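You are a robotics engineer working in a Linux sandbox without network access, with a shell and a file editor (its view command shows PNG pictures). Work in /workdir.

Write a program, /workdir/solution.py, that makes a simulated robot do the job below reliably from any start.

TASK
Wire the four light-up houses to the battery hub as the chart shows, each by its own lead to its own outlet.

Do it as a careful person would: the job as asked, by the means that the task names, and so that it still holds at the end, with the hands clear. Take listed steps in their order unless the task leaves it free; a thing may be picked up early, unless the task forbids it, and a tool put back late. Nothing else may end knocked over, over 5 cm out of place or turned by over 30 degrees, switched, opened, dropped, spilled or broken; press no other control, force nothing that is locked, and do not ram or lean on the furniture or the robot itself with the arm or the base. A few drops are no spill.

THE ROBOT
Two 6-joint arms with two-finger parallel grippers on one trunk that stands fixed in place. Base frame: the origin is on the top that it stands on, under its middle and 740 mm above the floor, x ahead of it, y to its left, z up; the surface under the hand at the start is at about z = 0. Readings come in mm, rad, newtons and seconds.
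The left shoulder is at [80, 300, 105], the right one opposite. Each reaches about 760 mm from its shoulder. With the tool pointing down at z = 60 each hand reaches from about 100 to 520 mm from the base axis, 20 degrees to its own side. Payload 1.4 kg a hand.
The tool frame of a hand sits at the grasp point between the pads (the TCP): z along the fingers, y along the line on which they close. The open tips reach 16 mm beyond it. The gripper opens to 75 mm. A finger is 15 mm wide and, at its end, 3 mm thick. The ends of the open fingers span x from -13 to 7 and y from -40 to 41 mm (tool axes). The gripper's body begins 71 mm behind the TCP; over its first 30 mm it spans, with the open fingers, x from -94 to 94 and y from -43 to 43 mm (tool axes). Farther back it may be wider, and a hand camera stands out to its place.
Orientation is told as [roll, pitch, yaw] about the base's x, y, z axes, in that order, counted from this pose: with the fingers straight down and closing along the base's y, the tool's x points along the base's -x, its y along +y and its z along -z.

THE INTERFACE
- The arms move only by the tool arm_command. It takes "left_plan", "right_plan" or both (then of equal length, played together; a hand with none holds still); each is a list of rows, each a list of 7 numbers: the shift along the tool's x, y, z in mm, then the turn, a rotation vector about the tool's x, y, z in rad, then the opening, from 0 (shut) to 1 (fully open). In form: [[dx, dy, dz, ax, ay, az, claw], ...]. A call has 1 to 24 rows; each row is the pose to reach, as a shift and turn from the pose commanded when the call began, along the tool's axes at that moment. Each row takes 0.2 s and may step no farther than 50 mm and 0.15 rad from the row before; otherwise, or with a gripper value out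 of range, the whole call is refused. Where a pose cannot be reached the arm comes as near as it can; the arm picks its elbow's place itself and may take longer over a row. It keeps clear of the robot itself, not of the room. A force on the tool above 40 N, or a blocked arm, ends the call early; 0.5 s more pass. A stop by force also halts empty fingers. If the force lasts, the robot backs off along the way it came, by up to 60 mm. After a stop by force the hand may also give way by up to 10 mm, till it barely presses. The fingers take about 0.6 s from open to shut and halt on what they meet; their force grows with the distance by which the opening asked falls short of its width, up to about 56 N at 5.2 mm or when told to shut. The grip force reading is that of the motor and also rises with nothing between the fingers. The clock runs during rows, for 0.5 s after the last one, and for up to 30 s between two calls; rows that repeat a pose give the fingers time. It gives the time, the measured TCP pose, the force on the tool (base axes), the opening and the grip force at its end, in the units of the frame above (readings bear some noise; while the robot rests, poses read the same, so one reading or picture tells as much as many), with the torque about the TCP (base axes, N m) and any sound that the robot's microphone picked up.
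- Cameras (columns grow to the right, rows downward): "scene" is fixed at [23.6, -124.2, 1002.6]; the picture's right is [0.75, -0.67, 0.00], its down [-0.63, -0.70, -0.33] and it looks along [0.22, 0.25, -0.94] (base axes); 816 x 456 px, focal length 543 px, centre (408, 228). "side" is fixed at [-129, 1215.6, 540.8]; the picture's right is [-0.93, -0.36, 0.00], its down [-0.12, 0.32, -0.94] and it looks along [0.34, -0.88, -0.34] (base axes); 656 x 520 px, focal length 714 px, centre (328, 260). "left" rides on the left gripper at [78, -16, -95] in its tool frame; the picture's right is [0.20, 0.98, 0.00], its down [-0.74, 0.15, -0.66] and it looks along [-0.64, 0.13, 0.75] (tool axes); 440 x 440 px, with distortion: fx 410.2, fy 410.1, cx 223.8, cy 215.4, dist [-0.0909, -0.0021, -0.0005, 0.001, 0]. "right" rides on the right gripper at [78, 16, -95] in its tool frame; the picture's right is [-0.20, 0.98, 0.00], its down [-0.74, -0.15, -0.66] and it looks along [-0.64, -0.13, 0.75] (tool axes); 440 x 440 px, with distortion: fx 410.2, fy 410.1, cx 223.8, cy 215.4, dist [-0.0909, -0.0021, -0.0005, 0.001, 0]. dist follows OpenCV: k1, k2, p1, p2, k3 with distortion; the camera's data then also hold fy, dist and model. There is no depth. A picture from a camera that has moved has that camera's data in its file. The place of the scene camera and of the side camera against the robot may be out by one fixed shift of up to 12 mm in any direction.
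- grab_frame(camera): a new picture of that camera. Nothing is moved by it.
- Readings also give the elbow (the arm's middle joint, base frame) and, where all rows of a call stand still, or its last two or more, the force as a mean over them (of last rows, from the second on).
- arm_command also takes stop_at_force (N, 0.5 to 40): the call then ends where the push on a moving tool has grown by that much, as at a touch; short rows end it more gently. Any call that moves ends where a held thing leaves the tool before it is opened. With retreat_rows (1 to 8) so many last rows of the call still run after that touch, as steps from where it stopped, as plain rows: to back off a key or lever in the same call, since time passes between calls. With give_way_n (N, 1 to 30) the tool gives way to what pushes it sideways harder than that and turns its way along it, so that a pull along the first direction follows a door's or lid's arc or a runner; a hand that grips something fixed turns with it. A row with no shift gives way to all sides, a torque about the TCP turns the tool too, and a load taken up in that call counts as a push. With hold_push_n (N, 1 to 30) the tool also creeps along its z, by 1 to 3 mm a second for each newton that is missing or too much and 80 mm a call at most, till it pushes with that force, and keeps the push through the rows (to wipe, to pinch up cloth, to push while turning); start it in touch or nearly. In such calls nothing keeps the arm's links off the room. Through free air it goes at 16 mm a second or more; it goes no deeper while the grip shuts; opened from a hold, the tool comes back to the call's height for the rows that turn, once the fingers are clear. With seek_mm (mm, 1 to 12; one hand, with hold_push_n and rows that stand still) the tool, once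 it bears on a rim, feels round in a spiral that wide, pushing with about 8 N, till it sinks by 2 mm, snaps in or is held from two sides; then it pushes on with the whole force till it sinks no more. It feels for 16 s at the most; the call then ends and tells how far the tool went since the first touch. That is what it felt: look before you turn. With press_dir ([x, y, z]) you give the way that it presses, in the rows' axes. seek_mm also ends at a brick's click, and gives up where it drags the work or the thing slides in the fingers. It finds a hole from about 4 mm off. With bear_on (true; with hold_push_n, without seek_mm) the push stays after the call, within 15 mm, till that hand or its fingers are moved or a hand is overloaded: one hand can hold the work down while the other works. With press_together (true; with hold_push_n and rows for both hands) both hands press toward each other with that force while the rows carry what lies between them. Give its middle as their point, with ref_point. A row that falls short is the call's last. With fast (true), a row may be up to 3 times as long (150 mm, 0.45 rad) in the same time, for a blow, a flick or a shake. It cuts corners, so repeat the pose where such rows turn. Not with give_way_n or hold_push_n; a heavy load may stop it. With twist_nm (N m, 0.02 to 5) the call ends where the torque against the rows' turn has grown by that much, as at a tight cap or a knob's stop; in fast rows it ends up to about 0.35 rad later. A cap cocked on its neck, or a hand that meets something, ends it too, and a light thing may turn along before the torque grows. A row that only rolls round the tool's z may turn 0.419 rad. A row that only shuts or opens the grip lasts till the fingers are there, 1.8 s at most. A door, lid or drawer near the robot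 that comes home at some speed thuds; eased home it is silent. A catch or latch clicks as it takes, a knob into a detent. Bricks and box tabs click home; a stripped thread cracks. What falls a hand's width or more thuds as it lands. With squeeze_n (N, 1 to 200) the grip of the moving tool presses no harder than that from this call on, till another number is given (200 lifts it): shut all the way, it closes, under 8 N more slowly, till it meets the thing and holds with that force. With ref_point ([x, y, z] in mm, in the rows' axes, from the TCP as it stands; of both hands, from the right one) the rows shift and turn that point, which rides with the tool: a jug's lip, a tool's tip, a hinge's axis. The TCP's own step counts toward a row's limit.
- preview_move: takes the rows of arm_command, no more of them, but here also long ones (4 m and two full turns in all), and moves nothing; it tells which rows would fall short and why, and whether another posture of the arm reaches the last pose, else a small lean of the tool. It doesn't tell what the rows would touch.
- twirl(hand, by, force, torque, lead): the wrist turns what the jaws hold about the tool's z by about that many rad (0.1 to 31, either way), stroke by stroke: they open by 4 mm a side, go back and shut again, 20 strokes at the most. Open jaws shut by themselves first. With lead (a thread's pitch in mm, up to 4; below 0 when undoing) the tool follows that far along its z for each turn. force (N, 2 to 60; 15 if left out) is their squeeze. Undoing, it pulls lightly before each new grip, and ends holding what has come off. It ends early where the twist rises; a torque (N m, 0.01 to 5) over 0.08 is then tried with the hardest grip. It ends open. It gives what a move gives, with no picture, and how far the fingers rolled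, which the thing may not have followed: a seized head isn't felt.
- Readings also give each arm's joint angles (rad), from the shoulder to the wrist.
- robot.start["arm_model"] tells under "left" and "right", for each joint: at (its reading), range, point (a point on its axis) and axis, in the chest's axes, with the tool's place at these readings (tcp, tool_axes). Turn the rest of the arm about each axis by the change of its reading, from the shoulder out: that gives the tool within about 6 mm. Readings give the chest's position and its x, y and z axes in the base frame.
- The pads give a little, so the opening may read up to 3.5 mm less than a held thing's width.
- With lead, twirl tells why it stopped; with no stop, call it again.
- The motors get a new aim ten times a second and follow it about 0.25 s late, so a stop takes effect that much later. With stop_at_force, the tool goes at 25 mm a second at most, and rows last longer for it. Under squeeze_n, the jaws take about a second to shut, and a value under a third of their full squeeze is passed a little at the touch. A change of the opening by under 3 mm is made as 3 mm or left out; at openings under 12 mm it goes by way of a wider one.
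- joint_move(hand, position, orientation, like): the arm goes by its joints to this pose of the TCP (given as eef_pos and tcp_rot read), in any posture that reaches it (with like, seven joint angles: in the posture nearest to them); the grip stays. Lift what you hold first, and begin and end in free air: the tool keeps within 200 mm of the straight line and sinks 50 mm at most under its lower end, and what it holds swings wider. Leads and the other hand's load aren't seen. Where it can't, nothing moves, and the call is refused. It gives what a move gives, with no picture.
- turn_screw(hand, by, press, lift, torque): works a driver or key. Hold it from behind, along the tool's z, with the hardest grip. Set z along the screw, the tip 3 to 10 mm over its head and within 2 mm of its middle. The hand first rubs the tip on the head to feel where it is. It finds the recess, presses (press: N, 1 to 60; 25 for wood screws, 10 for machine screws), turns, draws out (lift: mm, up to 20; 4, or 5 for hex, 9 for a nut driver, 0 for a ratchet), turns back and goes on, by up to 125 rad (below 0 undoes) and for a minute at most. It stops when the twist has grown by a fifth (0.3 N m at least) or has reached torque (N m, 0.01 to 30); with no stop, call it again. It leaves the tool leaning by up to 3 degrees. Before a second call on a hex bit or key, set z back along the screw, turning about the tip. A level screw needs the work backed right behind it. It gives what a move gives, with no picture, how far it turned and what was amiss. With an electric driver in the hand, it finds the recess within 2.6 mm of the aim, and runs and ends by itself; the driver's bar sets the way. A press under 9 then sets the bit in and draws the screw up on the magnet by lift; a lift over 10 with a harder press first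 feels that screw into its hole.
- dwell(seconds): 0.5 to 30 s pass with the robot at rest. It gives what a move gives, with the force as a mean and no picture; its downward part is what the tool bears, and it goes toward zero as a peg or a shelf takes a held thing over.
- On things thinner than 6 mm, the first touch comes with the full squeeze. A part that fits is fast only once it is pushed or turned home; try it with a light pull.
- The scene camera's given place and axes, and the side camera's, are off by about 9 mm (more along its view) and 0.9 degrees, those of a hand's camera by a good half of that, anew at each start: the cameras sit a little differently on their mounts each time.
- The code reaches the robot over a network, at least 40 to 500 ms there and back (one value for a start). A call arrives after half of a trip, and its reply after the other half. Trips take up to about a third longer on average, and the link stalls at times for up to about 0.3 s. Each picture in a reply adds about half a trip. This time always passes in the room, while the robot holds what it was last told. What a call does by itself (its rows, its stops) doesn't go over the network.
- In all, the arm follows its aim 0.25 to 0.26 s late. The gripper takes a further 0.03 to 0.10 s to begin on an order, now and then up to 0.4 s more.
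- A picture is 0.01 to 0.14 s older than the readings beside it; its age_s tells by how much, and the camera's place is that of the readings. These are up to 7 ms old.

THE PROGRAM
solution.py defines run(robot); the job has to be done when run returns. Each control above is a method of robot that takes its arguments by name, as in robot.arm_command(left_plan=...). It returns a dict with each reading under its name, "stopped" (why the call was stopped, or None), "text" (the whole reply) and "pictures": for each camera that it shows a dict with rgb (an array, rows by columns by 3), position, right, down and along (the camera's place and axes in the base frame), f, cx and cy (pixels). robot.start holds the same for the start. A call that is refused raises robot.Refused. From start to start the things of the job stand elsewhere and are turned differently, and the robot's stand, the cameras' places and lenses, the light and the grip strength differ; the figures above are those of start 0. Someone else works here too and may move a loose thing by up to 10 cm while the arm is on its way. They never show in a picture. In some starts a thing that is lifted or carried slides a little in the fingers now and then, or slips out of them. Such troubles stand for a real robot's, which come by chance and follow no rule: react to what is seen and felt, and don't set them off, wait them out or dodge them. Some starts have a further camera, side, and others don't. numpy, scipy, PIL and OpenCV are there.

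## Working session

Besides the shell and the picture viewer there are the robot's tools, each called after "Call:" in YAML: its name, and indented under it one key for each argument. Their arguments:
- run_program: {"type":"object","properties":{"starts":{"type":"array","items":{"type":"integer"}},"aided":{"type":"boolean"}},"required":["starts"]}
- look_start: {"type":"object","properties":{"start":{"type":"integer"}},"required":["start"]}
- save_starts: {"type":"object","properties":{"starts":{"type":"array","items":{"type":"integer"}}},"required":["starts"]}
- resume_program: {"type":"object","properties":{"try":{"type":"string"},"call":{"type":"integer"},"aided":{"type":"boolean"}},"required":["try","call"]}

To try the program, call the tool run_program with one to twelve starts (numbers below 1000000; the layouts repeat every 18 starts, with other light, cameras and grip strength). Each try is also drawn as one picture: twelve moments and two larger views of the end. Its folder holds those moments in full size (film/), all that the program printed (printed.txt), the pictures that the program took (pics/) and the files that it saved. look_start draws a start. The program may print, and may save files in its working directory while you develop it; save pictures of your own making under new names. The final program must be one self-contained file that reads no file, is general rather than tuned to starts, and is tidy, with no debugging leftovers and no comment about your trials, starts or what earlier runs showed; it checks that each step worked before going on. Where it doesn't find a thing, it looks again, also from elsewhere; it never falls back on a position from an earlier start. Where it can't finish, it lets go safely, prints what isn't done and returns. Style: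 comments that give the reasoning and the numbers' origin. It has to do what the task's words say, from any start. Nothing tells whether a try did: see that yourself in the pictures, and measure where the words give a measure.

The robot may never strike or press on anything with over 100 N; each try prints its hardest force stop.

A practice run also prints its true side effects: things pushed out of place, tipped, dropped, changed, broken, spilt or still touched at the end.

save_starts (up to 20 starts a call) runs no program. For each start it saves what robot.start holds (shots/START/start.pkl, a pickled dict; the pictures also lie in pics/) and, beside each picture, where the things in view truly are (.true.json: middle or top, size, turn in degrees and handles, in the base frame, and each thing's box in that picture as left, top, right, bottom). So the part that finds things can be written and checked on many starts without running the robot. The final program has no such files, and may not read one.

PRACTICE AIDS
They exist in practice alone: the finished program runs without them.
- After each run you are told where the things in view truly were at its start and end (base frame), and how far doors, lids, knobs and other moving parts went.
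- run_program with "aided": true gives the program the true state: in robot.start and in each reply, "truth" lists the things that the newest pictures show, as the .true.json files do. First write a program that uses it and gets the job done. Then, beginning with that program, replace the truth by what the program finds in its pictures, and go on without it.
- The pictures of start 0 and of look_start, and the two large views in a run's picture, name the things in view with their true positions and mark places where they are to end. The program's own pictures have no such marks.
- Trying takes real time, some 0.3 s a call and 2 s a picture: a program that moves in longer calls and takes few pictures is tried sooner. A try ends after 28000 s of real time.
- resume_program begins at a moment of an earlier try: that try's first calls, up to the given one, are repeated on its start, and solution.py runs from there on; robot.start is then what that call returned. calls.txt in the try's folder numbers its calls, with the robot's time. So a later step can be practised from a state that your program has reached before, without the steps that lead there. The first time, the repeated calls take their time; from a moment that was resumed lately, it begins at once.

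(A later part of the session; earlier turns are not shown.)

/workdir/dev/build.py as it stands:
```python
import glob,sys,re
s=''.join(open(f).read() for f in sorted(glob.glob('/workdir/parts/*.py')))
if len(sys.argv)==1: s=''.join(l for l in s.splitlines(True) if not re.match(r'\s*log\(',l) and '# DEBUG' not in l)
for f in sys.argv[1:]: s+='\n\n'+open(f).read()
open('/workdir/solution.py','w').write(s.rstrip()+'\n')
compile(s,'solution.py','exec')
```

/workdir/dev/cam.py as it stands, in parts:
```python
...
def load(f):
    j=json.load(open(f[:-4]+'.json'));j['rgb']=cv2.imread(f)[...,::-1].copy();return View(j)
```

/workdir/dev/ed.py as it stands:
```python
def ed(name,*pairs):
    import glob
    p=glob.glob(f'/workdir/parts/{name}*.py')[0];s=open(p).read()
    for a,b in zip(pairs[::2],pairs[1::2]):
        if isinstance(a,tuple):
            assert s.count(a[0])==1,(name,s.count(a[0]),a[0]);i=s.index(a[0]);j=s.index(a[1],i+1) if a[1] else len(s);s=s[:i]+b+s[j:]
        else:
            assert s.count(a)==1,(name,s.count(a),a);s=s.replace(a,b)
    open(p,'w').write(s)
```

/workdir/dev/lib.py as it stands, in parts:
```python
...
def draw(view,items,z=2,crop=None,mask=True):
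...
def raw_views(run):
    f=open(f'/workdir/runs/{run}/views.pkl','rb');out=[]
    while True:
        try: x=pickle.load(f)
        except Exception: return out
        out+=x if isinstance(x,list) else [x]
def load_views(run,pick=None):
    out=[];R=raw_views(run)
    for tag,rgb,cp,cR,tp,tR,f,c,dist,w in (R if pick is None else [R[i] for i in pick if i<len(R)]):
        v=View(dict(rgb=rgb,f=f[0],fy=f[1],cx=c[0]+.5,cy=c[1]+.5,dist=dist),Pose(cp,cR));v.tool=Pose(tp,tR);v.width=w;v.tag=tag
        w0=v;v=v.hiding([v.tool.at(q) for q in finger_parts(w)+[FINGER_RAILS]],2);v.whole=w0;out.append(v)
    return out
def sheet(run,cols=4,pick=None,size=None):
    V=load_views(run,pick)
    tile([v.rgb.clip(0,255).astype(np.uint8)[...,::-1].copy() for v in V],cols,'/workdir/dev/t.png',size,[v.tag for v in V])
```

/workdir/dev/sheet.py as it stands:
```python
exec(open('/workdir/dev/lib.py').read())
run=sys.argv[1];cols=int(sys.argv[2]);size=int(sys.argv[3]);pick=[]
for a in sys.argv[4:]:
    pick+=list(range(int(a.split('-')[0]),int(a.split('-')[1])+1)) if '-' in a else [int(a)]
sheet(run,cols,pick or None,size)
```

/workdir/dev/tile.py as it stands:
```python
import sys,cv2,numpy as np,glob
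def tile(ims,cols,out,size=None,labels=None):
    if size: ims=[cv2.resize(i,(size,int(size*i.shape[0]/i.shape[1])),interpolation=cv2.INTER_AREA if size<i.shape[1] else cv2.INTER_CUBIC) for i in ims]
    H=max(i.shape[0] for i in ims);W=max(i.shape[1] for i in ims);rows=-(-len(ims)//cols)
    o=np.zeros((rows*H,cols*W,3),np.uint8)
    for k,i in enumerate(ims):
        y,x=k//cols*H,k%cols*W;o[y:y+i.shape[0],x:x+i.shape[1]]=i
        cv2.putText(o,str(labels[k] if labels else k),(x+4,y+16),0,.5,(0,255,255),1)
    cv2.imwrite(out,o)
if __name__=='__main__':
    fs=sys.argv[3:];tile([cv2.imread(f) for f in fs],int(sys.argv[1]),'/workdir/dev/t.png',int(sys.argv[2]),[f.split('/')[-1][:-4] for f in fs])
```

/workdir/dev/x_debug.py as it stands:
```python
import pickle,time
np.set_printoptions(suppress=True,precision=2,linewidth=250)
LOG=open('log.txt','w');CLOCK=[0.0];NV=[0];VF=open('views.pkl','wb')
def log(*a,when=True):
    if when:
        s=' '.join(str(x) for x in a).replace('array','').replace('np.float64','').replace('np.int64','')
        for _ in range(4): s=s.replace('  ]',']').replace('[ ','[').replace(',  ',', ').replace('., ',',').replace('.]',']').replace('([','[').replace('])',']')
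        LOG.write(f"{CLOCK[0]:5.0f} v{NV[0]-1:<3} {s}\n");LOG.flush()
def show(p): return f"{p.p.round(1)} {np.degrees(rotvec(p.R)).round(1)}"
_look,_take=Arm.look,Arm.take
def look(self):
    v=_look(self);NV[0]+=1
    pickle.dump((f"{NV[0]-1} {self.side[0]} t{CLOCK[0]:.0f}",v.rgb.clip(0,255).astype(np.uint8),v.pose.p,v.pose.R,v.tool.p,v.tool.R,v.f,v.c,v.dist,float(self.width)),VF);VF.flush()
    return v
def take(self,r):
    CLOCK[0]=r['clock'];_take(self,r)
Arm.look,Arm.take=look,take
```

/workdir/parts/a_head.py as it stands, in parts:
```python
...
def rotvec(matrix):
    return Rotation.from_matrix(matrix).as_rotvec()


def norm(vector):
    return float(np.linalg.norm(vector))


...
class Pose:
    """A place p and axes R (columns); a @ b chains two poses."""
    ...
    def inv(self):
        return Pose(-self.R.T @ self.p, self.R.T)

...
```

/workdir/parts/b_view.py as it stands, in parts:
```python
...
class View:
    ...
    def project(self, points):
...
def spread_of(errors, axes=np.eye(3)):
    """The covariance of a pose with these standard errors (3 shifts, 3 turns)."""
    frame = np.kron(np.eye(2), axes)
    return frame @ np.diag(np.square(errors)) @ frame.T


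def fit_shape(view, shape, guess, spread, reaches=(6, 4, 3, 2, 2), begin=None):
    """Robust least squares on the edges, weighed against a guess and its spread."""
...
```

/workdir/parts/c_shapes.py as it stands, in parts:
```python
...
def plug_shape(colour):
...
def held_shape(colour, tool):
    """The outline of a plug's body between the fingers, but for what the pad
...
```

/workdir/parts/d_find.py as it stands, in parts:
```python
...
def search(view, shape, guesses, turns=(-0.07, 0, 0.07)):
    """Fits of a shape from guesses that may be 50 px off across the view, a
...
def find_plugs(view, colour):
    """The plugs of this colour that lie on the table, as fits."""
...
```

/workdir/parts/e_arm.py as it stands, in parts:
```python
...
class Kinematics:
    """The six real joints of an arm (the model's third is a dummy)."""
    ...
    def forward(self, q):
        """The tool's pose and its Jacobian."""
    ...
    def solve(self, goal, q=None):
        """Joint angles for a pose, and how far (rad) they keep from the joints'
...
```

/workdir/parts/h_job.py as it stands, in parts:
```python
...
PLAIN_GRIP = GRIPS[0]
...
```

Call:
run_program:
  starts: [3,12]

```text
start 3: the program ran to its end; ended at 647 s after 380 calls; force stops 0; side effects: none; picture: runs/014_start3/film.png
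truly, at the start (base frame, mm): yellow lead middle [180.0, -104.0, 2.0]; yellow plug middle [237.0, 32.0, 8.0], turned -125.0 degrees; yellow plug middle [267.0, -5.0, 8.0], turned -103.0 degrees; white lead middle [312.0, 206.0, 3.0]; white plug middle [315.0, 62.0, 8.0], turned -82.0 degrees; white plug middle [356.0, 84.0, 8.0], turned -73.0 degrees; red lead middle [361.0, -146.0, 2.0]; red plug middle [322.0, -3.0, 8.0], turned -77.0 degrees; red plug middle [367.0, -14.0, 8.0], turned -93.0 degrees; blue lead middle [283.0, 344.0, 2.0]; blue plug middle [244.0, 201.0, 8.0], turned -100.0 degrees; blue plug middle [290.0, 212.0, 8.0], turned -116.0 degrees; tall turned pedestal middle [405.0, -355.0, 36.0], turned 0.0 degrees; lamp post middle [490.0, -348.0, 41.0], turned 0.0 degrees; short turned pedestal middle [330.0, -365.0, 26.0], turned 0.0 degrees; gold deer middle [410.0, -442.0, 28.0], turned -95.0 degrees
truly, at the end (base frame, mm): yellow lead middle [180.0, -106.0, 2.0]; yellow plug middle [257.0, 12.0, 8.0], turned 139.0 degrees; yellow plug middle [267.0, -5.0, 8.0], turned 120.0 degrees; white lead middle [337.0, 122.0, 17.0]; white plug middle [411.0, -20.0, 32.0], turned -104.0 degrees; white plug middle [411.0, 300.0, 32.0], turned -149.0 degrees; red lead middle [304.0, 33.0, 17.0]; red plug middle [411.0, 199.0, 32.0], turned 74.0 degrees; red plug middle [411.0, -60.0, 32.0], turned 12.0 degrees; blue lead middle [318.0, -53.0, 20.0]; blue plug middle [411.0, 20.0, 32.0], turned 138.0 degrees; blue plug middle [411.0, -210.0, 32.0], turned 114.0 degrees; short turned pedestal middle [330.0, -365.0, 26.0], turned 0.0 degrees; snow roof middle [252.0, -395.0, 24.0], turned -87.0 degrees; short turned pedestal middle [330.0, -442.0,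 26.0], turned 0.0 degrees; tall turned pedestal middle [405.0, -355.0, 36.0], turned 0.0 degrees
blue lead: outlet 2 to the house at y = -203
red lead: outlet 4 to the house at y = 202
white lead: outlet 3 to the house at y = 300
yellow lead: outlet 1 to the house at y = 400
setback: a pose is out of reach
setback: the blue plug is no longer where it was
setback: a pose is out of reach
setback: the blue plug is no longer where it was
setback: the yellow plug is no longer where it was
setback: no hand can get at a yellow plug
setback: no hand can get at a yellow plug
setback: no hand can get at a yellow plug
setback: no hand can get at a yellow plug
setback: no hand can get at a yellow plug
setback: no hand can get at a yellow plug
setback: no hand can get at a yellow plug
setback: no hand can get at a yellow plug
setback: no hand can get at a yellow plug
setback: no hand can get at a yellow plug
setback: no hand can get at a yellow plug
setback: no hand can get at a yellow plug
setback: no hand can get at a yellow plug
setback: no hand can get at a yellow plug
not done: yellow lead to outlet 1, yellow lead to its house

start 12: the program ran to its end; ended at 686 s after 486 calls; force stops 0; side effects: none; picture: runs/014_start12/film.png
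truly, at the start (base frame, mm): yellow lead middle [228.0, -152.0, 2.0]; yellow plug middle [243.0, -5.0, 8.0], turned -108.0 degrees; yellow plug middle [282.0, -32.0, 8.0], turned -86.0 degrees; white lead middle [356.0, 332.0, 2.0]; white plug middle [320.0, 189.0, 8.0], turned -109.0 degrees; white plug middle [366.0, 200.0, 8.0], turned -93.0 degrees; red lead middle [322.0, -105.0, 2.0]; red plug middle [340.0, 41.0, 8.0], turned -100.0 degrees; red plug middle [378.0, 14.0, 8.0], turned -116.0 degrees; blue lead middle [235.0, 281.0, 2.0]; blue plug middle [155.0, 158.0, 8.0], turned -118.0 degrees; blue plug middle [201.0, 154.0, 8.0], turned -121.0 degrees; tall turned pedestal middle [405.0, -355.0, 36.0], turned 0.0 degrees; lamp post middle [490.0, -348.0, 41.0], turned 0.0 degrees; short turned pedestal middle [330.0, -365.0, 26.0], turned 0.0 degrees; gold deer middle [410.0, -442.0, 28.0], turned -95.0 degrees
truly, at the end (base frame, mm): yellow lead middle [307.0, 224.0, 12.0]; yellow plug middle [411.0, 400.0, 32.0], turned 42.0 degrees; yellow plug middle [411.0, 60.0, 32.0], turned -68.0 degrees; white lead middle [349.0, 353.0, 5.0]; white plug middle [411.0, 300.0, 31.0], turned -167.0 degrees; white plug middle [366.0, 200.0, 8.0], turned 101.0 degrees; red lead middle [306.0, 80.0, 12.0]; red plug middle [411.0, 200.0, 32.0], turned 56.0 degrees; red plug middle [411.0, -59.0, 32.0], turned -62.0 degrees; blue lead middle [307.0, -95.0, 13.0]; blue plug middle [411.0, 20.0, 32.0], turned 101.0 degrees; blue plug middle [411.0, -210.0, 32.0], turned 137.0 degrees; snow roof middle [252.0, -395.0, 24.0], turned -87.0 degrees; short turned pedestal middle [330.0, -365.0, 26.0], turned 0.0 degrees; short turned pedestal middle [330.0, -442.0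, 26.0], turned 0.0 degrees; tall turned pedestal middle [405.0, -355.0, 36.0], turned 0.0 degrees
blue lead: outlet 2 to the house at y = -206
red lead: outlet 4 to the house at y = 200
white lead: outlet 3 to the house at y = 303
yellow lead: outlet 1 to the house at y = 408
setback: the red plug is no longer where it was
setback: no hand can get at a white plug
setback: no hand can get at a white plug
setback: no hand can get at a white plug
setback: no hand can get at a white plug
setback: the yellow plug is not held well: the fingers are 0.0 mm apart
setback: a pose is out of reach
setback: the yellow plug is no longer where it was
setback: no hand can get at a white plug
setback: no hand can get at a white plug
setback: no hand can get at a white plug
setback: no hand can get at a white plug
setback: the blue plug is no longer where it was
setback: the blue plug is no longer where it was
setback: no hand can get at a white plug
setback: no hand can get at a white plug
setback: no hand can get at a white plug
setback: no hand can get at a white plug
setback: no hand can get at a white plug
setback: no hand can get at a white plug
setback: no hand can get at a white plug
setback: no hand can get at a white plug
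setback: no hand can get at a white plug
setback: no hand can get at a white plug
setback: no hand can get at a white plug
setback: no hand can get at a white plug
setback: no hand can get at a white plug
setback: no hand can get at a white plug
setback: no hand can get at a white plug
not done: white lead to outlet 3
```

```bash
cd /workdir
grep -v -e travel -e ' row ' runs/014_start3/log.txt | cut -c1-170 | sed -n 14,110p
```

```text
   59 v12     note red [[324,20,14], 97, np.float32(0.91), 71), [371,10,14], 96, np.float32(0.85), 59)]
   59 v12     note yellow [[267,18,14], 58, np.float32(0.97), 71), [237,55,14], 59, np.float32(0.96), 65)]
   59 v12     note white [[315,85,20], -84, np.float32(0.88), 56), [359,109,20], -83, np.float32(0.84), 48)]
   62 v13   hunt blue [280.   60.    7.5] True
   62 v13     note red [[369,10,11], 96, np.float32(0.93), 78), [322,20,11], 96, np.float32(0.93), 83)]
   62 v13     note yellow [[236,55,11], 59, np.float32(0.86), 66), [266,19, 9], 59, np.float32(0.75), 61)]
   62 v13     note white [[314,85,16], -83, np.float32(0.87), 66), [357,108,18], -84, np.float32(0.82), 57)]
   70 v14   hunt blue [240.  240.    7.5] True
   70 v14     note blue [[235,194, 6], -93, np.float32(0.96), 79), [281,206, 2], -93, np.float32(0.96), 70)]
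   70 v14  CHOOSE red [369.  10.  11] 96 right tilt 0.5 turned False lean 0 open 34 outlet 4 0.9
   81 v15     note red [[369, 3,11], 97, np.float32(0.98), 83), [324,11,10], 98, np.float32(0.9), 75)]
   81 v15     note white [[358,105,13], -82, np.float32(0.92), 40)]
   84 v16     down 16 miss [2.6  4.6 -8.5] [0.7 -0.8  0.3]
   86 v17     down 0 miss [2.   2.1 -0.4] [-0.3  1.2 -0.5]
   89 v18      hold [-0.5 -0.1  0.8] [0.6 0.4 0.2] w 14.2 known 0.51 best 0.8 126
   91 v19      hold [-0.1 -0.2  0.6] [0.6 0.1 0.3] w 14.1 known 0.83 best 0.83 125
  100 v20      hold [-0.7 -0.3  1.1] [0.1 -0.7 -0.3] w 14.1 known 0.74 best 0.77 123
  102 v21      sight [425.4  14.3  13.8] [2.8 -3.5 -0.6] 1.0 203
  102 v21     tip [-45.3  -4.7   6.1] [-2.6  3.6  0.7]
  105 v22      sight [425.   13.6  13. ] [2.7 -3.5 -0.6] 0.98 197
  105 v22     tip [-18.9  -0.1   0.3] [-0.  0. -0]
  107 v23      sight [425.4  13.5  12.5] [2.7 -3.5 -0.5] 0.99 174
  107 v23     tip [-6.6  0.9 -0.7] [0.1  0.1 -0. ]
  108 v24      sight [425.9  13.1  13.5] [2.6 -3.7 -0.6] 0.99 170
  108 v24     tip [-6.1  0.4 -0.6] [-0.   0.1 -0. ]
  113 v25      hold [-0.7 -0.3  1.1] [0.1 -0.7 -0.3] w 14.1 known 0.73 best 0.78 124
  113 v25      sight [428.7  10.6  12.6] [2.4 -3.9 -0.8] 0.98 156
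  113 v25     tip [4.3 -0.3  0.2] [-0.1  0.5  0.1]
  117 v25     pushed 30
  117 v26      hold [-0.7 -0.3  1.1] [0.1 -0.7 -0.3] w 14.1 known 0.7 best 0.74 123
  117 v26      sight [426.8  12.2  12.2] [2.4 -3.7 -0.8] 1.0 159
  117 v26     tip [10.2 -0.3  0.1] [0.5 -0.1 -0.1]
  123 v27      sight [427.3  17.1  14.7] [2.5 -3.6 -0.7] 1.0 248
  123 v27    inspect red outlet 4 [0.1 -0.   0.6] [2.2 0.6 0.6] support 1.0 96 inside 1.0
  127 v28   hunt red [320.   20.    7.5] True
  127 v28     note red [[324,18,10], 90, np.float32(0.93), 77)]
  127 v28     note yellow [[268,17, 8], 57, np.float32(0.73), 52), [238,54, 8], 58, np.float32(0.71), 52)]
  127 v28     note white [[316,83,16], -83, np.float32(0.9), 59), [358,106,18], -84, np.float32(0.89), 54)]
  127 v28  CHOOSE red [324.  18.  10] 90 right tilt 0.5 turned False lean 0 open 34 None 3.7
  131 v29     note red [[324,13,15], 90, np.float32(0.96), 79)]
  131 v29     note yellow [[269,11,12], 58, np.float32(0.85), 107), [237,57, 7], 59, np.float32(0.67), 45)]
  131 v29     note white [[318,79,18], -82, np.float32(0.93), 51)]
  134 v30     down 16 miss [1.6   6.6 -15.6] [0.8 -1.7  0.5]
  136 v31     down 0 miss [4.1 1.8 0.6] [-0.8  0.5 -0. ]
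  138 v32     down 0 miss [2.   1.5 -0.2] [0.4 -1.5  0.3]
  140 v33     down 0 miss [-0.3  2.7 -0.1] [0.1 -0.2  1.1]
  142 v34      hold [-4.9  0.1  2.4] [1.6 2.5 0.7] w 14.1 known 0.39 best 0.81 118
  144 v35      hold [-4.7  0.   2.2] [1.1 2.6 0.8] w 14.1 known 0.84 best 0.84 119
  144 v35    lay at [280.  -60.    7.5] 0
  161 v36     note red [[276,-51,15], 10, np.float32(0.96), 81)]
  161 v36  CHOOSE red [276. -51.  15] 10 left tilt 0.5 turned False lean 0 open 34 its house 1.7
  173 v37     note red [[279,-65,-0], 13, np.float32(0.97), 68), [416,-47,14], 178, np.float32(0.65), 37)]
  173 v37     note yellow [[261, 0, 2], 61, np.float32(0.98), 65)]
  176 v38     down 16 miss [3.1  -0.5 -14.7] [0.8 -2.3 -0.6]
  178 v39     down 0 miss [2.4  0.6 -2. ] [0.8 -1.  -0.8]
  180 v40     down 0 miss [0.1  0.5 -0.5] [1.3 1.8 3.2]
  182 v41      hold [-5.3  0.   2.3] [-1.6  5.5  0.7] w 14.1 known 0.29 best 0.8 114
  185 v42      hold [-4.3  0.2  1.8] [-1.9  4.1  0.5] w 14.1 known 0.77 best 0.82 116
  192 v43      hold [-4.1  0.2  1.6] [-1.5  4.8  0. ] w 14.1 known 0.74 best 0.76 117
  194 v44      sight [421.4 198.  -10.5] [-3.1  3.1  1.2] 0.97 117
  194 v44     tip [-48.1   0.3  21.7] [2.7 -3.  -1.1]
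  197 v45      hold [-4.1  0.2  1.6] [-1.5  4.8  0. ] w 14.1 known 0.74 best 0.75 118
  197 v45      sight [423.  198.9  -8.5] [-3.2  2.7  1.1] 1.0 126
  197 v45     tip [-18.2  -2.6  -1.4] [0.   0.1 -0.3]
  199 v46      sight [423.6 198.6  -8.1] [-3.1  2.5  1.4] 0.99 128
  199 v46     tip [-6.3 -0.4 -0.3] [-0.2  0.2 -0.4]
  203 v47      sight [426.4 198.8  -7. ] [-3.2  1.8  1.6] 0.97 145
  203 v47     tip [5.6  0.5 -0.7] [0.5 0.1 0.2]
  206 v47     pushed 30
  206 v48      hold [-4.1  0.2  1.6] [-1.5  4.8  0. ] w 14.1 known 0.65 best 0.67 117
  206 v48      sight [424.9 199.   -7.6] [-3.   2.1  1.6] 0.95 149
  206 v48     tip [10.3  0.5 -0.5] [0.4 -0.5 -0.5]
  212 v49      sight [421.8 194.6  -7.8] [-3.1  1.7  1.1] 0.99 181
  212 v49    inspect red its house [1.3  0.5 -0.8] [3.5 0.3 0.7] support 0.97 96 inside 1.0
  215 v50   hunt white [320.   80.    7.5] True
  215 v50     note yellow [[259,-7,13], 64, np.float32(0.86), 70)]
  215 v50     note white [[304,62, 8], -80, np.float32(0.96), 74), [344,85, 3], -80, np.float32(0.87), 73)]
  215 v50  CHOOSE white [344.  85.   3] -80 left tilt 0.5 turned False lean 0 open 34 its house 0.8
  220 v51     note yellow [[267,-6,15], 62, np.float32(0.9), 44)]
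  220 v51     note white [[354,84, 5], -81, np.float32(0.88), 74), [313,63,10], -81, np.float32(0.78), 57)]
  222 v52     down 16 miss [-2.4  -2.9 -15.2] [0.2 1.2 0.2]
  225 v53     down 0 miss [3.3 -1.4  1.6] [-0.7  0.1  0. ]
  227 v54     down 0 miss [-0.4 -2.1  0.8] [-0.1  0.5 -0.3]
  229 v55      hold [-1.2 -0.1  0.8] [-1.2 -0.7 -0. ] w 14.2 known 0.72 best 0.76 120
  232 v56      hold [-1.  -0.   0.7] [-1.8 -0.9  0. ] w 14.1 known 0.64 best 0.64 122
  239 v57      hold [-1.6 -0.1  1. ] [-1.7  1.9  0.2] w 14.2 known 0.65 best 0.68 118
  242 v58      hold [-1.6 -0.1  1. ] [-1.7  1.9  0.2] w 14.2 known 0.73 best 0.74 118
  242 v58      sight [422.5 295.7  -7.6] [-3.8  2.5  0.9] 0.96 85
  242 v58     tip [-52.3   0.1  15. ] [3.3 -1.9 -1. ]
  245 v59      hold [-1.6 -0.1  1. ] [-1.7  1.9  0.2] w 14.1 known 0.65 best 0.7 120
  245 v59      sight [424.  296.7  -6.6] [-4.   1.5  1. ] 0.97 116
  245 v59     tip [-20.   -2.2  -2.4] [-0.1  0.9 -0.1]
  247 v60      hold [-1.6 -0.1  1. ] [-1.7  1.9  0.2] w 14.1 known 0.62 best 0.68 120
  247 v60      sight [424.2 297.5  -6.3] [-3.4  1.7  1.3] 0.97 121
  247 v60     tip [-5.1 -0.2 -0.3] [-0.4 -0.2 -0.2]
  252 v61      hold [-1.6 -0.1  1. ] [-1.7  1.9  0.2] w 14.1 known 0.47 best 0.54 122
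  252 v61      sight [426.5 296.   -5.4] [-3.4  1.1  1.3] 0.89 140
```

View /workdir/runs/014_start3/film.png

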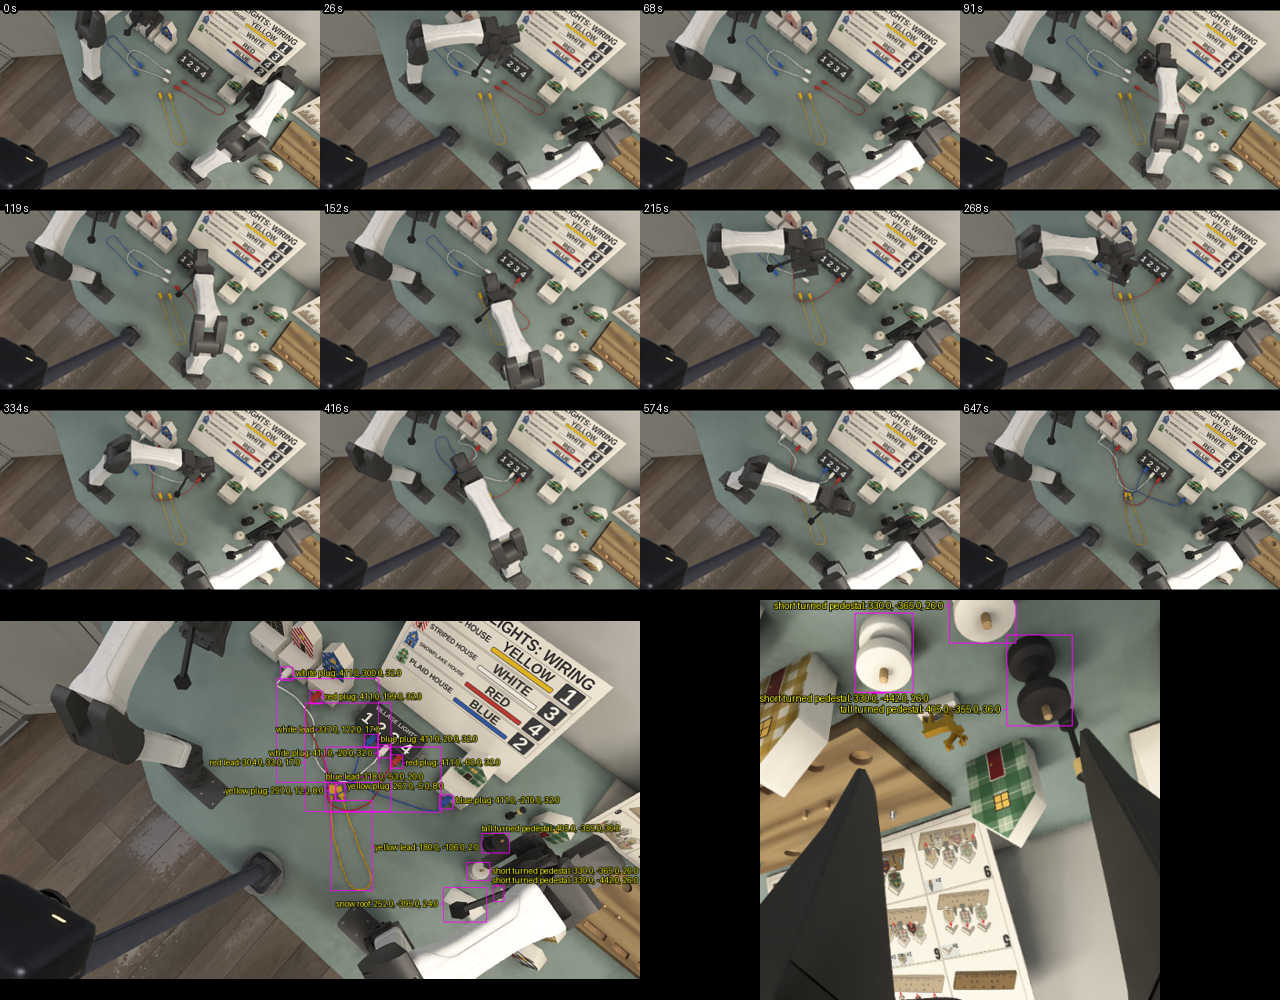

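```bash
cd /workdir && cat > dev/brief.sh <<'E'
#!/bin/bash
# brief.sh run [from-time [to-time]]
awk -v a=${2:-0} -v b=${3:-99999} '$1>=a && $1<=b' runs/$1/log.txt | grep -e CHOOSE -e SETBACK -e inspect -e 'lay at' -e 'press:' -e 'pushed [^3]' -e 'pushed 3[^0]' -e NOTE | sed 's/turned False //; s/lean 0 //; s/open 34 //; s/tilt 0.5 //; s/  */ /g' | cut -c1-130 | uniq -f2
E
chmod +x dev/brief.sh; dev/brief.sh 014_start3 250; echo; dev/brief.sh 014_start12; grep -A3 -B12 -m1 "no hand" runs/014_start12/log.txt | cut -c1-200
```

```text
 255 v61 press: the left arm was held up: stopped in row 9 (left hand): the arm was blocked; the commanded pose is now the measure
 260 v63 inspect white its house [-0.9 0.3 0.1] [1.3 -0.6 -0.2] support 1.0 94 inside 1.0
 264 v64 CHOOSE white [304. 64. 7] -80 left outlet 3 1.5
 344 v93 inspect white outlet 3 [0. -0.1 0.6] [-1.1 -0.1 -0.4] support 1.0 94 inside 1.0
 378 v100 CHOOSE blue [240. 241. 16] 84 right its house 2.2
 383 v101 SETBACK a pose is out of reach
 418 v106 CHOOSE blue [229. 205. -2] -94 left outlet 2 2.5
 490 v125 inspect blue outlet 2 [-0.3 -0.3 0.7] [-0.8 -0.3 -0.3] support 1.0 94 inside 1.0
 495 v126 CHOOSE blue [331. 156. -4] -22 right lean 0.15 open 26 its house 2.5
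 507 v127 SETBACK the blue plug is no longer where it was
 507 v127 CHOOSE blue [335. 178. 16] -25 right lean 0.3 open 26 its house 3.3
 510 v128 SETBACK a pose is out of reach
 524 v129 CHOOSE blue [334. 152. 3] -15 right lean 0.15 open 26 its house 2.8
 536 v130 SETBACK the blue plug is no longer where it was
 536 v130 CHOOSE blue [343. 177. 18] -16 left None 4.0
 559 v135 lay at [320. -120. 7.5] -17
 574 v136 CHOOSE blue [321. -118. 3] -34 right lean 0.15 open 26 its house 2.0
 622 v149 press: the right arm was held up: stopped in row 8 (right hand): the arm was blocked; the commanded pose is now the meas
 627 v151 inspect blue its house [1.5 -0.3 -0.8] [-1.1 -0. 0.4] support 1.0 94 inside 1.0
 627 v151 CHOOSE yellow [279. -31. 12] 58 right outlet 1 1.9
 633 v152 SETBACK the yellow plug is no longer where it was
 636 v153 SETBACK no hand can get at a yellow plug

 63 v14 CHOOSE red [373. 28. 11] 72 right outlet 4 0.7
 115 v33 inspect red outlet 4 [-0.2 0.1 0.3] [0.6 0.1 0.2] support 1.0 96 inside 1.0
 119 v34 CHOOSE red [338. 55. 11] 74 right None 3.6
 132 v40 lay at [320. 120. 7.5] 34
 145 v41 CHOOSE red [320. 125. 15] 41 left its house 1.0
 158 v42 SETBACK the red plug is no longer where it was
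 158 v42 CHOOSE red [333. 98. 11] 46 left tilt 0.1 None 4.2
 173 v49 lay at [280. 120. 7.5] 17
 186 v50 CHOOSE red [283. 122. 7] 37 left None 4.6
 202 v57 lay at [260. 160. 7.5] 34
 211 v58 CHOOSE red [261. 160. 9] 62 left tilt 0.3 None 4.3
 223 v63 lay at [300. 120. 7.5] 17
 233 v64 CHOOSE red [304. 118. 10] 33 left tilt 0.3 None 4.1
 244 v69 lay at [320. 80. 7.5] 17
 253 v70 CHOOSE red [320. 80. 11] 25 left its house 1.7
 290 v84 press: the left arm was held up: stopped in row 9 (left hand): the arm was blocked; the commanded pose is now the measure
 295 v86 inspect red its house [1.3 0.1 -0.6] [0.8 0.3 0.7] support 1.0 96 inside 1.0
 295 v86 CHOOSE white [318. 175. 8] -91 left its house 0.8
 339 v99 press: the left arm was held up: stopped in row 8 (left hand): the arm was blocked; the commanded pose is now the measure
 345 v101 inspect white its house [-0.9 0.2 0.1] [1. -1.1 -0.2] support 1.0 93 inside 1.0
 348 v102 SETBACK no hand can get at a white plug
 348 v102 CHOOSE yellow [297. -23. 1] 83 right open 26 outlet 1 2.8
 370 v108 SETBACK the yellow plug is not held well: the fingers are 0.0 mm apart
 378 v109 CHOOSE yellow [242. 10. 10] 75 right open 26 outlet 1 2.7
 386 v112 SETBACK a pose is out of reach
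 394 v113 CHOOSE yellow [282. -14. 10] 73 right lean -0.15 open 26 outlet 1 2.9
 442 v129 inspect yellow outlet 1 [-0. 0.1 0.4] [0. -0.4 0.2] support 1.0 95 inside 1.0
 446 v130 CHOOSE yellow [239. 31. 12] 42 right None 4.2
 462 v137 lay at [320. 100. 7.5] 34
 475 v138 CHOOSE yellow [322. 103. 19] 41 left its house 1.5
 485 v139 SETBACK the yellow plug is no longer where it was
 485 v139 CHOOSE yellow [336. 76. 12] 46 left its house 1.7
 524 v153 press: the left arm was held up: stopped in row 9 (left hand): the arm was blocked; the commanded pose is now the measur
 529 v155 inspect yellow its house [1.3 0.5 -0.6] [1.9 0.5 0.5] support 0.98 95 inside 1.0
 529 v155 SETBACK no hand can get at a white plug
 529 v155 CHOOSE blue [200. 173. 17] -115 left open 26 outlet 2 5.5
 538 v156 SETBACK the blue plug is no longer where it was
 538 v156 CHOOSE blue [154. 154. 1] -111 left lean -0.15 open 26 outlet 2 4.4
 587 v172 inspect blue outlet 2 [-1.1 0.6 0.8] [-2.7 -0.3 -2.4] support 0.98 92 inside 1.0
 591 v173 CHOOSE blue [212. 144. 9] -121 left None 4.4
 610 v179 lay at [260. -20. 7.5] -17
 627 v180 CHOOSE blue [260. -21. 18] -24 right its house 1.7
 638 v181 SETBACK the blue plug is no longer where it was
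 638 v181 CHOOSE blue [254. 11. 11] -29 right open 26 its house 2.2
 674 v194 press: the right arm was held up: stopped in row 9 (right hand): the arm was blocked; the commanded pose is now the meas
 679 v196 inspect blue its house [0.9 -0.5 -0.4] [-2.7 0. -0.1] support 0.85 91 inside 1.0
 679 v196 SETBACK no hand can get at a white plug
  337 v99      sight [430.  302.7   6. ] [0.1 -3.5  5.6] 0.96 149
  337 v99     tip [3.5  0.1 -0.3] [-0.1  0.6 -0.5]
  339 v99     press: the left arm was held up: stopped in row 8 (left hand): the arm was blocked; the commanded pose is now the measured one
  339 v99     pushed 30
  339 v100     hold [-0.5 -0.1  2.2] [-0.6  1.7 -0.1] w 14.1 known 0.58 best 0.61 117
  339 v100     sight [427.9 301.6   5.1] [-0.1 -3.3  5.5] 0.97 154
  339 v100    tip [8.8  0.  -0.1] [-0.1 -0.1 -0.5]
  345 v101     sight [429.5 300.9   6.5] [-0.1 -3.3  5.4] 1.0 171
  345 v101   inspect white its house [-0.9  0.2  0.1] [1.  -1.1 -0.2] support 1.0 93 inside 1.0
  348 v101   travel left 1 legs to [320. 208. 143] miss [-1.6 -0.7  0.3]
  348 v102  hunt white [360.  200.    7.5] True
  348 v102    note white [[373,201, 8], -90, np.float32(0.81), 78)]
  348 v102 SETBACK no hand can get at a white plug
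  348 v102 SETBACK no hand can get at a white plug
  348 v102 SETBACK no hand can get at a white plug
  348 v102 SETBACK no hand can get at a white plug
```

```bash
cd /workdir && cat > dev/t1.py <<'E'
exec(open('/workdir/dev/lib.py').read())
def show(p): return f"{p.p.round(1)} {np.degrees(rotvec(p.R)).round(1)}"
ims=[]
for a,b,c in ((17,18,'red'),(33,34,'red'),(40,41,'red'),(54,55,'white')):
    u,v=load_views('014_start3',[a,b]);f=find_plugs(u,c);f=min(f,key=lambda f:norm(f.pose.p-u.tool.p))
    print(a,'tool',u.tool.p,'->',v.tool.p-u.tool.p,'plug',show(f.pose),f.support,f.count, 'rel',show(PLAIN_GRIP.tool@u.tool.inv()@f.pose))
    g=v.tool@Pose((u.tool.inv()@f.pose).p*[1,0,1],PLAIN_GRIP.held.R);sh=held_shape(c,v.tool)
    h=fit_shape(v.whole,sh,g,spread_of([3,.15,3,.03,.08,.015],g.R),(6,4,3,2,2));print('   held',show(h.pose),h.support)
    for vv,s,p in ((u,plug_shape(c),f.pose),(v.whole,sh,h.pose)):
        im=draw(vv,[(s,p)],3,mask=False);uv=(vv.project(p.p)*3).astype(int);ims.append(im[max(uv[1]-170,0):uv[1]+150,uv[0]-160:uv[0]+160])
tile(ims,4,'dev/t.png')
E
python3 dev/t1.py
```

```text
17 tool [368.55  -6.27  25.61] -> [ 0.02  0.22 -0.06] plug [366.3   3.2  11.9] [-1.7 -4.  96.4] 0.8279057145118713 81 rel [ 1.6  1.9 -0.5] [-0.3  1.  -0.5]
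   held [368.5   1.6  13.1] [-0.4 -3.7 97.2] 0.7929294109344482
33 tool [323.37   6.2   28.32] -> [-2.66  0.05 -0.34] plug [321.4  14.2  15.2] [ 0.1 -6.3 90.6] 0.8729958534240723 84 rel [-0.4  2.9 -0. ] [ 0.2 -0.1  1.1]
   held [321.3   9.7  17.2] [-0.1 -2.8 90.4] 0.816213846206665
40 tool [275.24 -67.78  16.13] -> [ 0.74 -1.66 -0.17] plug [283.2 -65.    0.8] [ 0.8  2.5 11. ] 0.6537973284721375 79 rel [ 1.2  1.1 -1.6] [ 1.   0.8 -0.2]
   held [278.  -69.    4.7] [-2.3  6.8 11.6] 0.7981942892074585
54 tool [356.41  91.91  18.41] -> [-0.32  0.05  0.02] plug [354.8  84.4   6.2] [ -3.3   1.4 -80.4] 0.9282445311546326 81 rel [-0.8 -2.2  0.9] [ 0.   0.6 -0.2]
   held [356.4  85.3   5.9] [ -5.3   1.3 -80.2] 0.7583333253860474
```

View /workdir/dev/t.png

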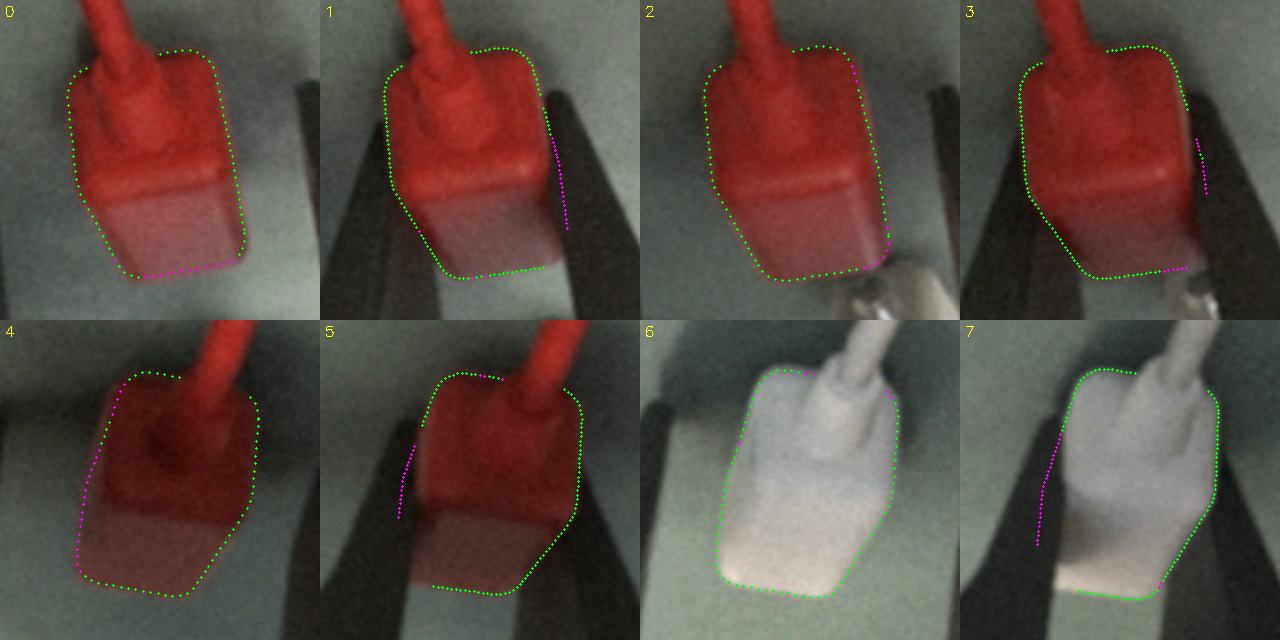

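```bash
cd /workdir && cat > dev/t2.py <<'E'
exec(open('/workdir/dev/lib.py').read())
import re
from scipy.optimize import least_squares
for run,s in (('014_start3',3),('014_start12',12),('013_start0',0),('013_start14',14)):
    hub={0:100,14:290}.get(s,0)
    st=pickle.load(open(f'shots/{s}/start.pkl','rb'));obs={'l':[],'r':[]}
    R=raw_views(run);ids=[i for i,r in enumerate(R) if r[-1]>20]
    for v in load_views(run,ids):
        if abs(np.arctan2(v.pose.R[1,2],v.pose.R[0,2]))>.9 or v.tool.p[0]<300 or v.tool.p[2]>200: continue
        for y,sh in ((0,hub_shape),(200,house_shape),(300,house_shape),(400,house_shape),(-210,house_shape)):
            if abs(hub+y-v.tool.p[1])>110: continue
            F=[f for f in search(v,sh,[Pose([425,hub+y,0])]) if f.support>.85 and f.count>120 and abs(f.pose.p[1]-hub-y)<40]
            if F: obs[v.tag.split()[1]].append((v.tool,v.tool.inv()@F[0].pose,Pose([425,hub+y,0])))
    for side in ('left','right'):
        O=obs[side[0]]
        if len(O)<2: continue
        k=Kinematics(st,side);Q=[k.solve(t)[0] for t,_,_ in O]
        def res(x,w=100):
            out=[]
            for q,(t,rel,true) in zip(Q,O):
                T=k.forward(q+x[:6])[0];G=true@rel.inv();out.append(np.r_[T.p-G.p,w*rotvec(T.R@G.R.T)])
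            return np.array(out)
        r0=res(np.zeros(6),57.3);x=least_squares(lambda x:np.r_[res(x).ravel(),x*10],np.zeros(6)).x;r=res(x,57.3)
        print(run,side,len(O),'offsets deg',np.degrees(x).round(1),'\n   before rms',np.sqrt((r0**2).mean(0)).round(1),'after',np.sqrt((r**2).mean(0)).round(1))
E
python3 dev/t2.py
```

```text
014_start3 left 10 offsets deg [ 1.7 -0.2 -0.5 -0.3  3.6 -1.1] 
   before rms [2.2 3.3 4.5 3.  2.4 2. ] after [1.7 1.3 1.6 0.4 0.3 0.3]
014_start3 right 3 offsets deg [-2.   3.4 -3.9  4.7 -0.9 -2. ] 
   before rms [ 3.4 10.   1.5  2.2  4.   0.3] after [1.6 2.2 0.8 0.2 0.2 0.3]
014_start12 left 9 offsets deg [-1.4  2.6 -3.   3.3 -2.8 -5.7] 
   before rms [2.2 7.  2.9 1.8 3.5 4.7] after [2.7 4.2 1.7 0.4 0.5 0.3]
014_start12 right 3 offsets deg [-1.2  2.5 -2.9  3.2 -0.6 -2. ] 
   before rms [3.8 7.  2.7 1.7 2.5 1. ] after [1.5 2.5 1.2 0.3 0.4 0.2]
013_start0 left 6 offsets deg [ 0.5  2.4 -3.   3.   1.2 -4.3] 
   before rms [4.  6.3 1.7 3.4 2.3 4.8] after [4.4 5.6 1.  0.8 0.5 0.3]
013_start14 left 7 offsets deg [ 0.   0.2 -0.8  0.2 -2.   6.2] 
   before rms [4.2 9.8 2.8 2.9 1.2 5.6] after [1.5 1.1 0.5 0.2 0.3 0.2]
```

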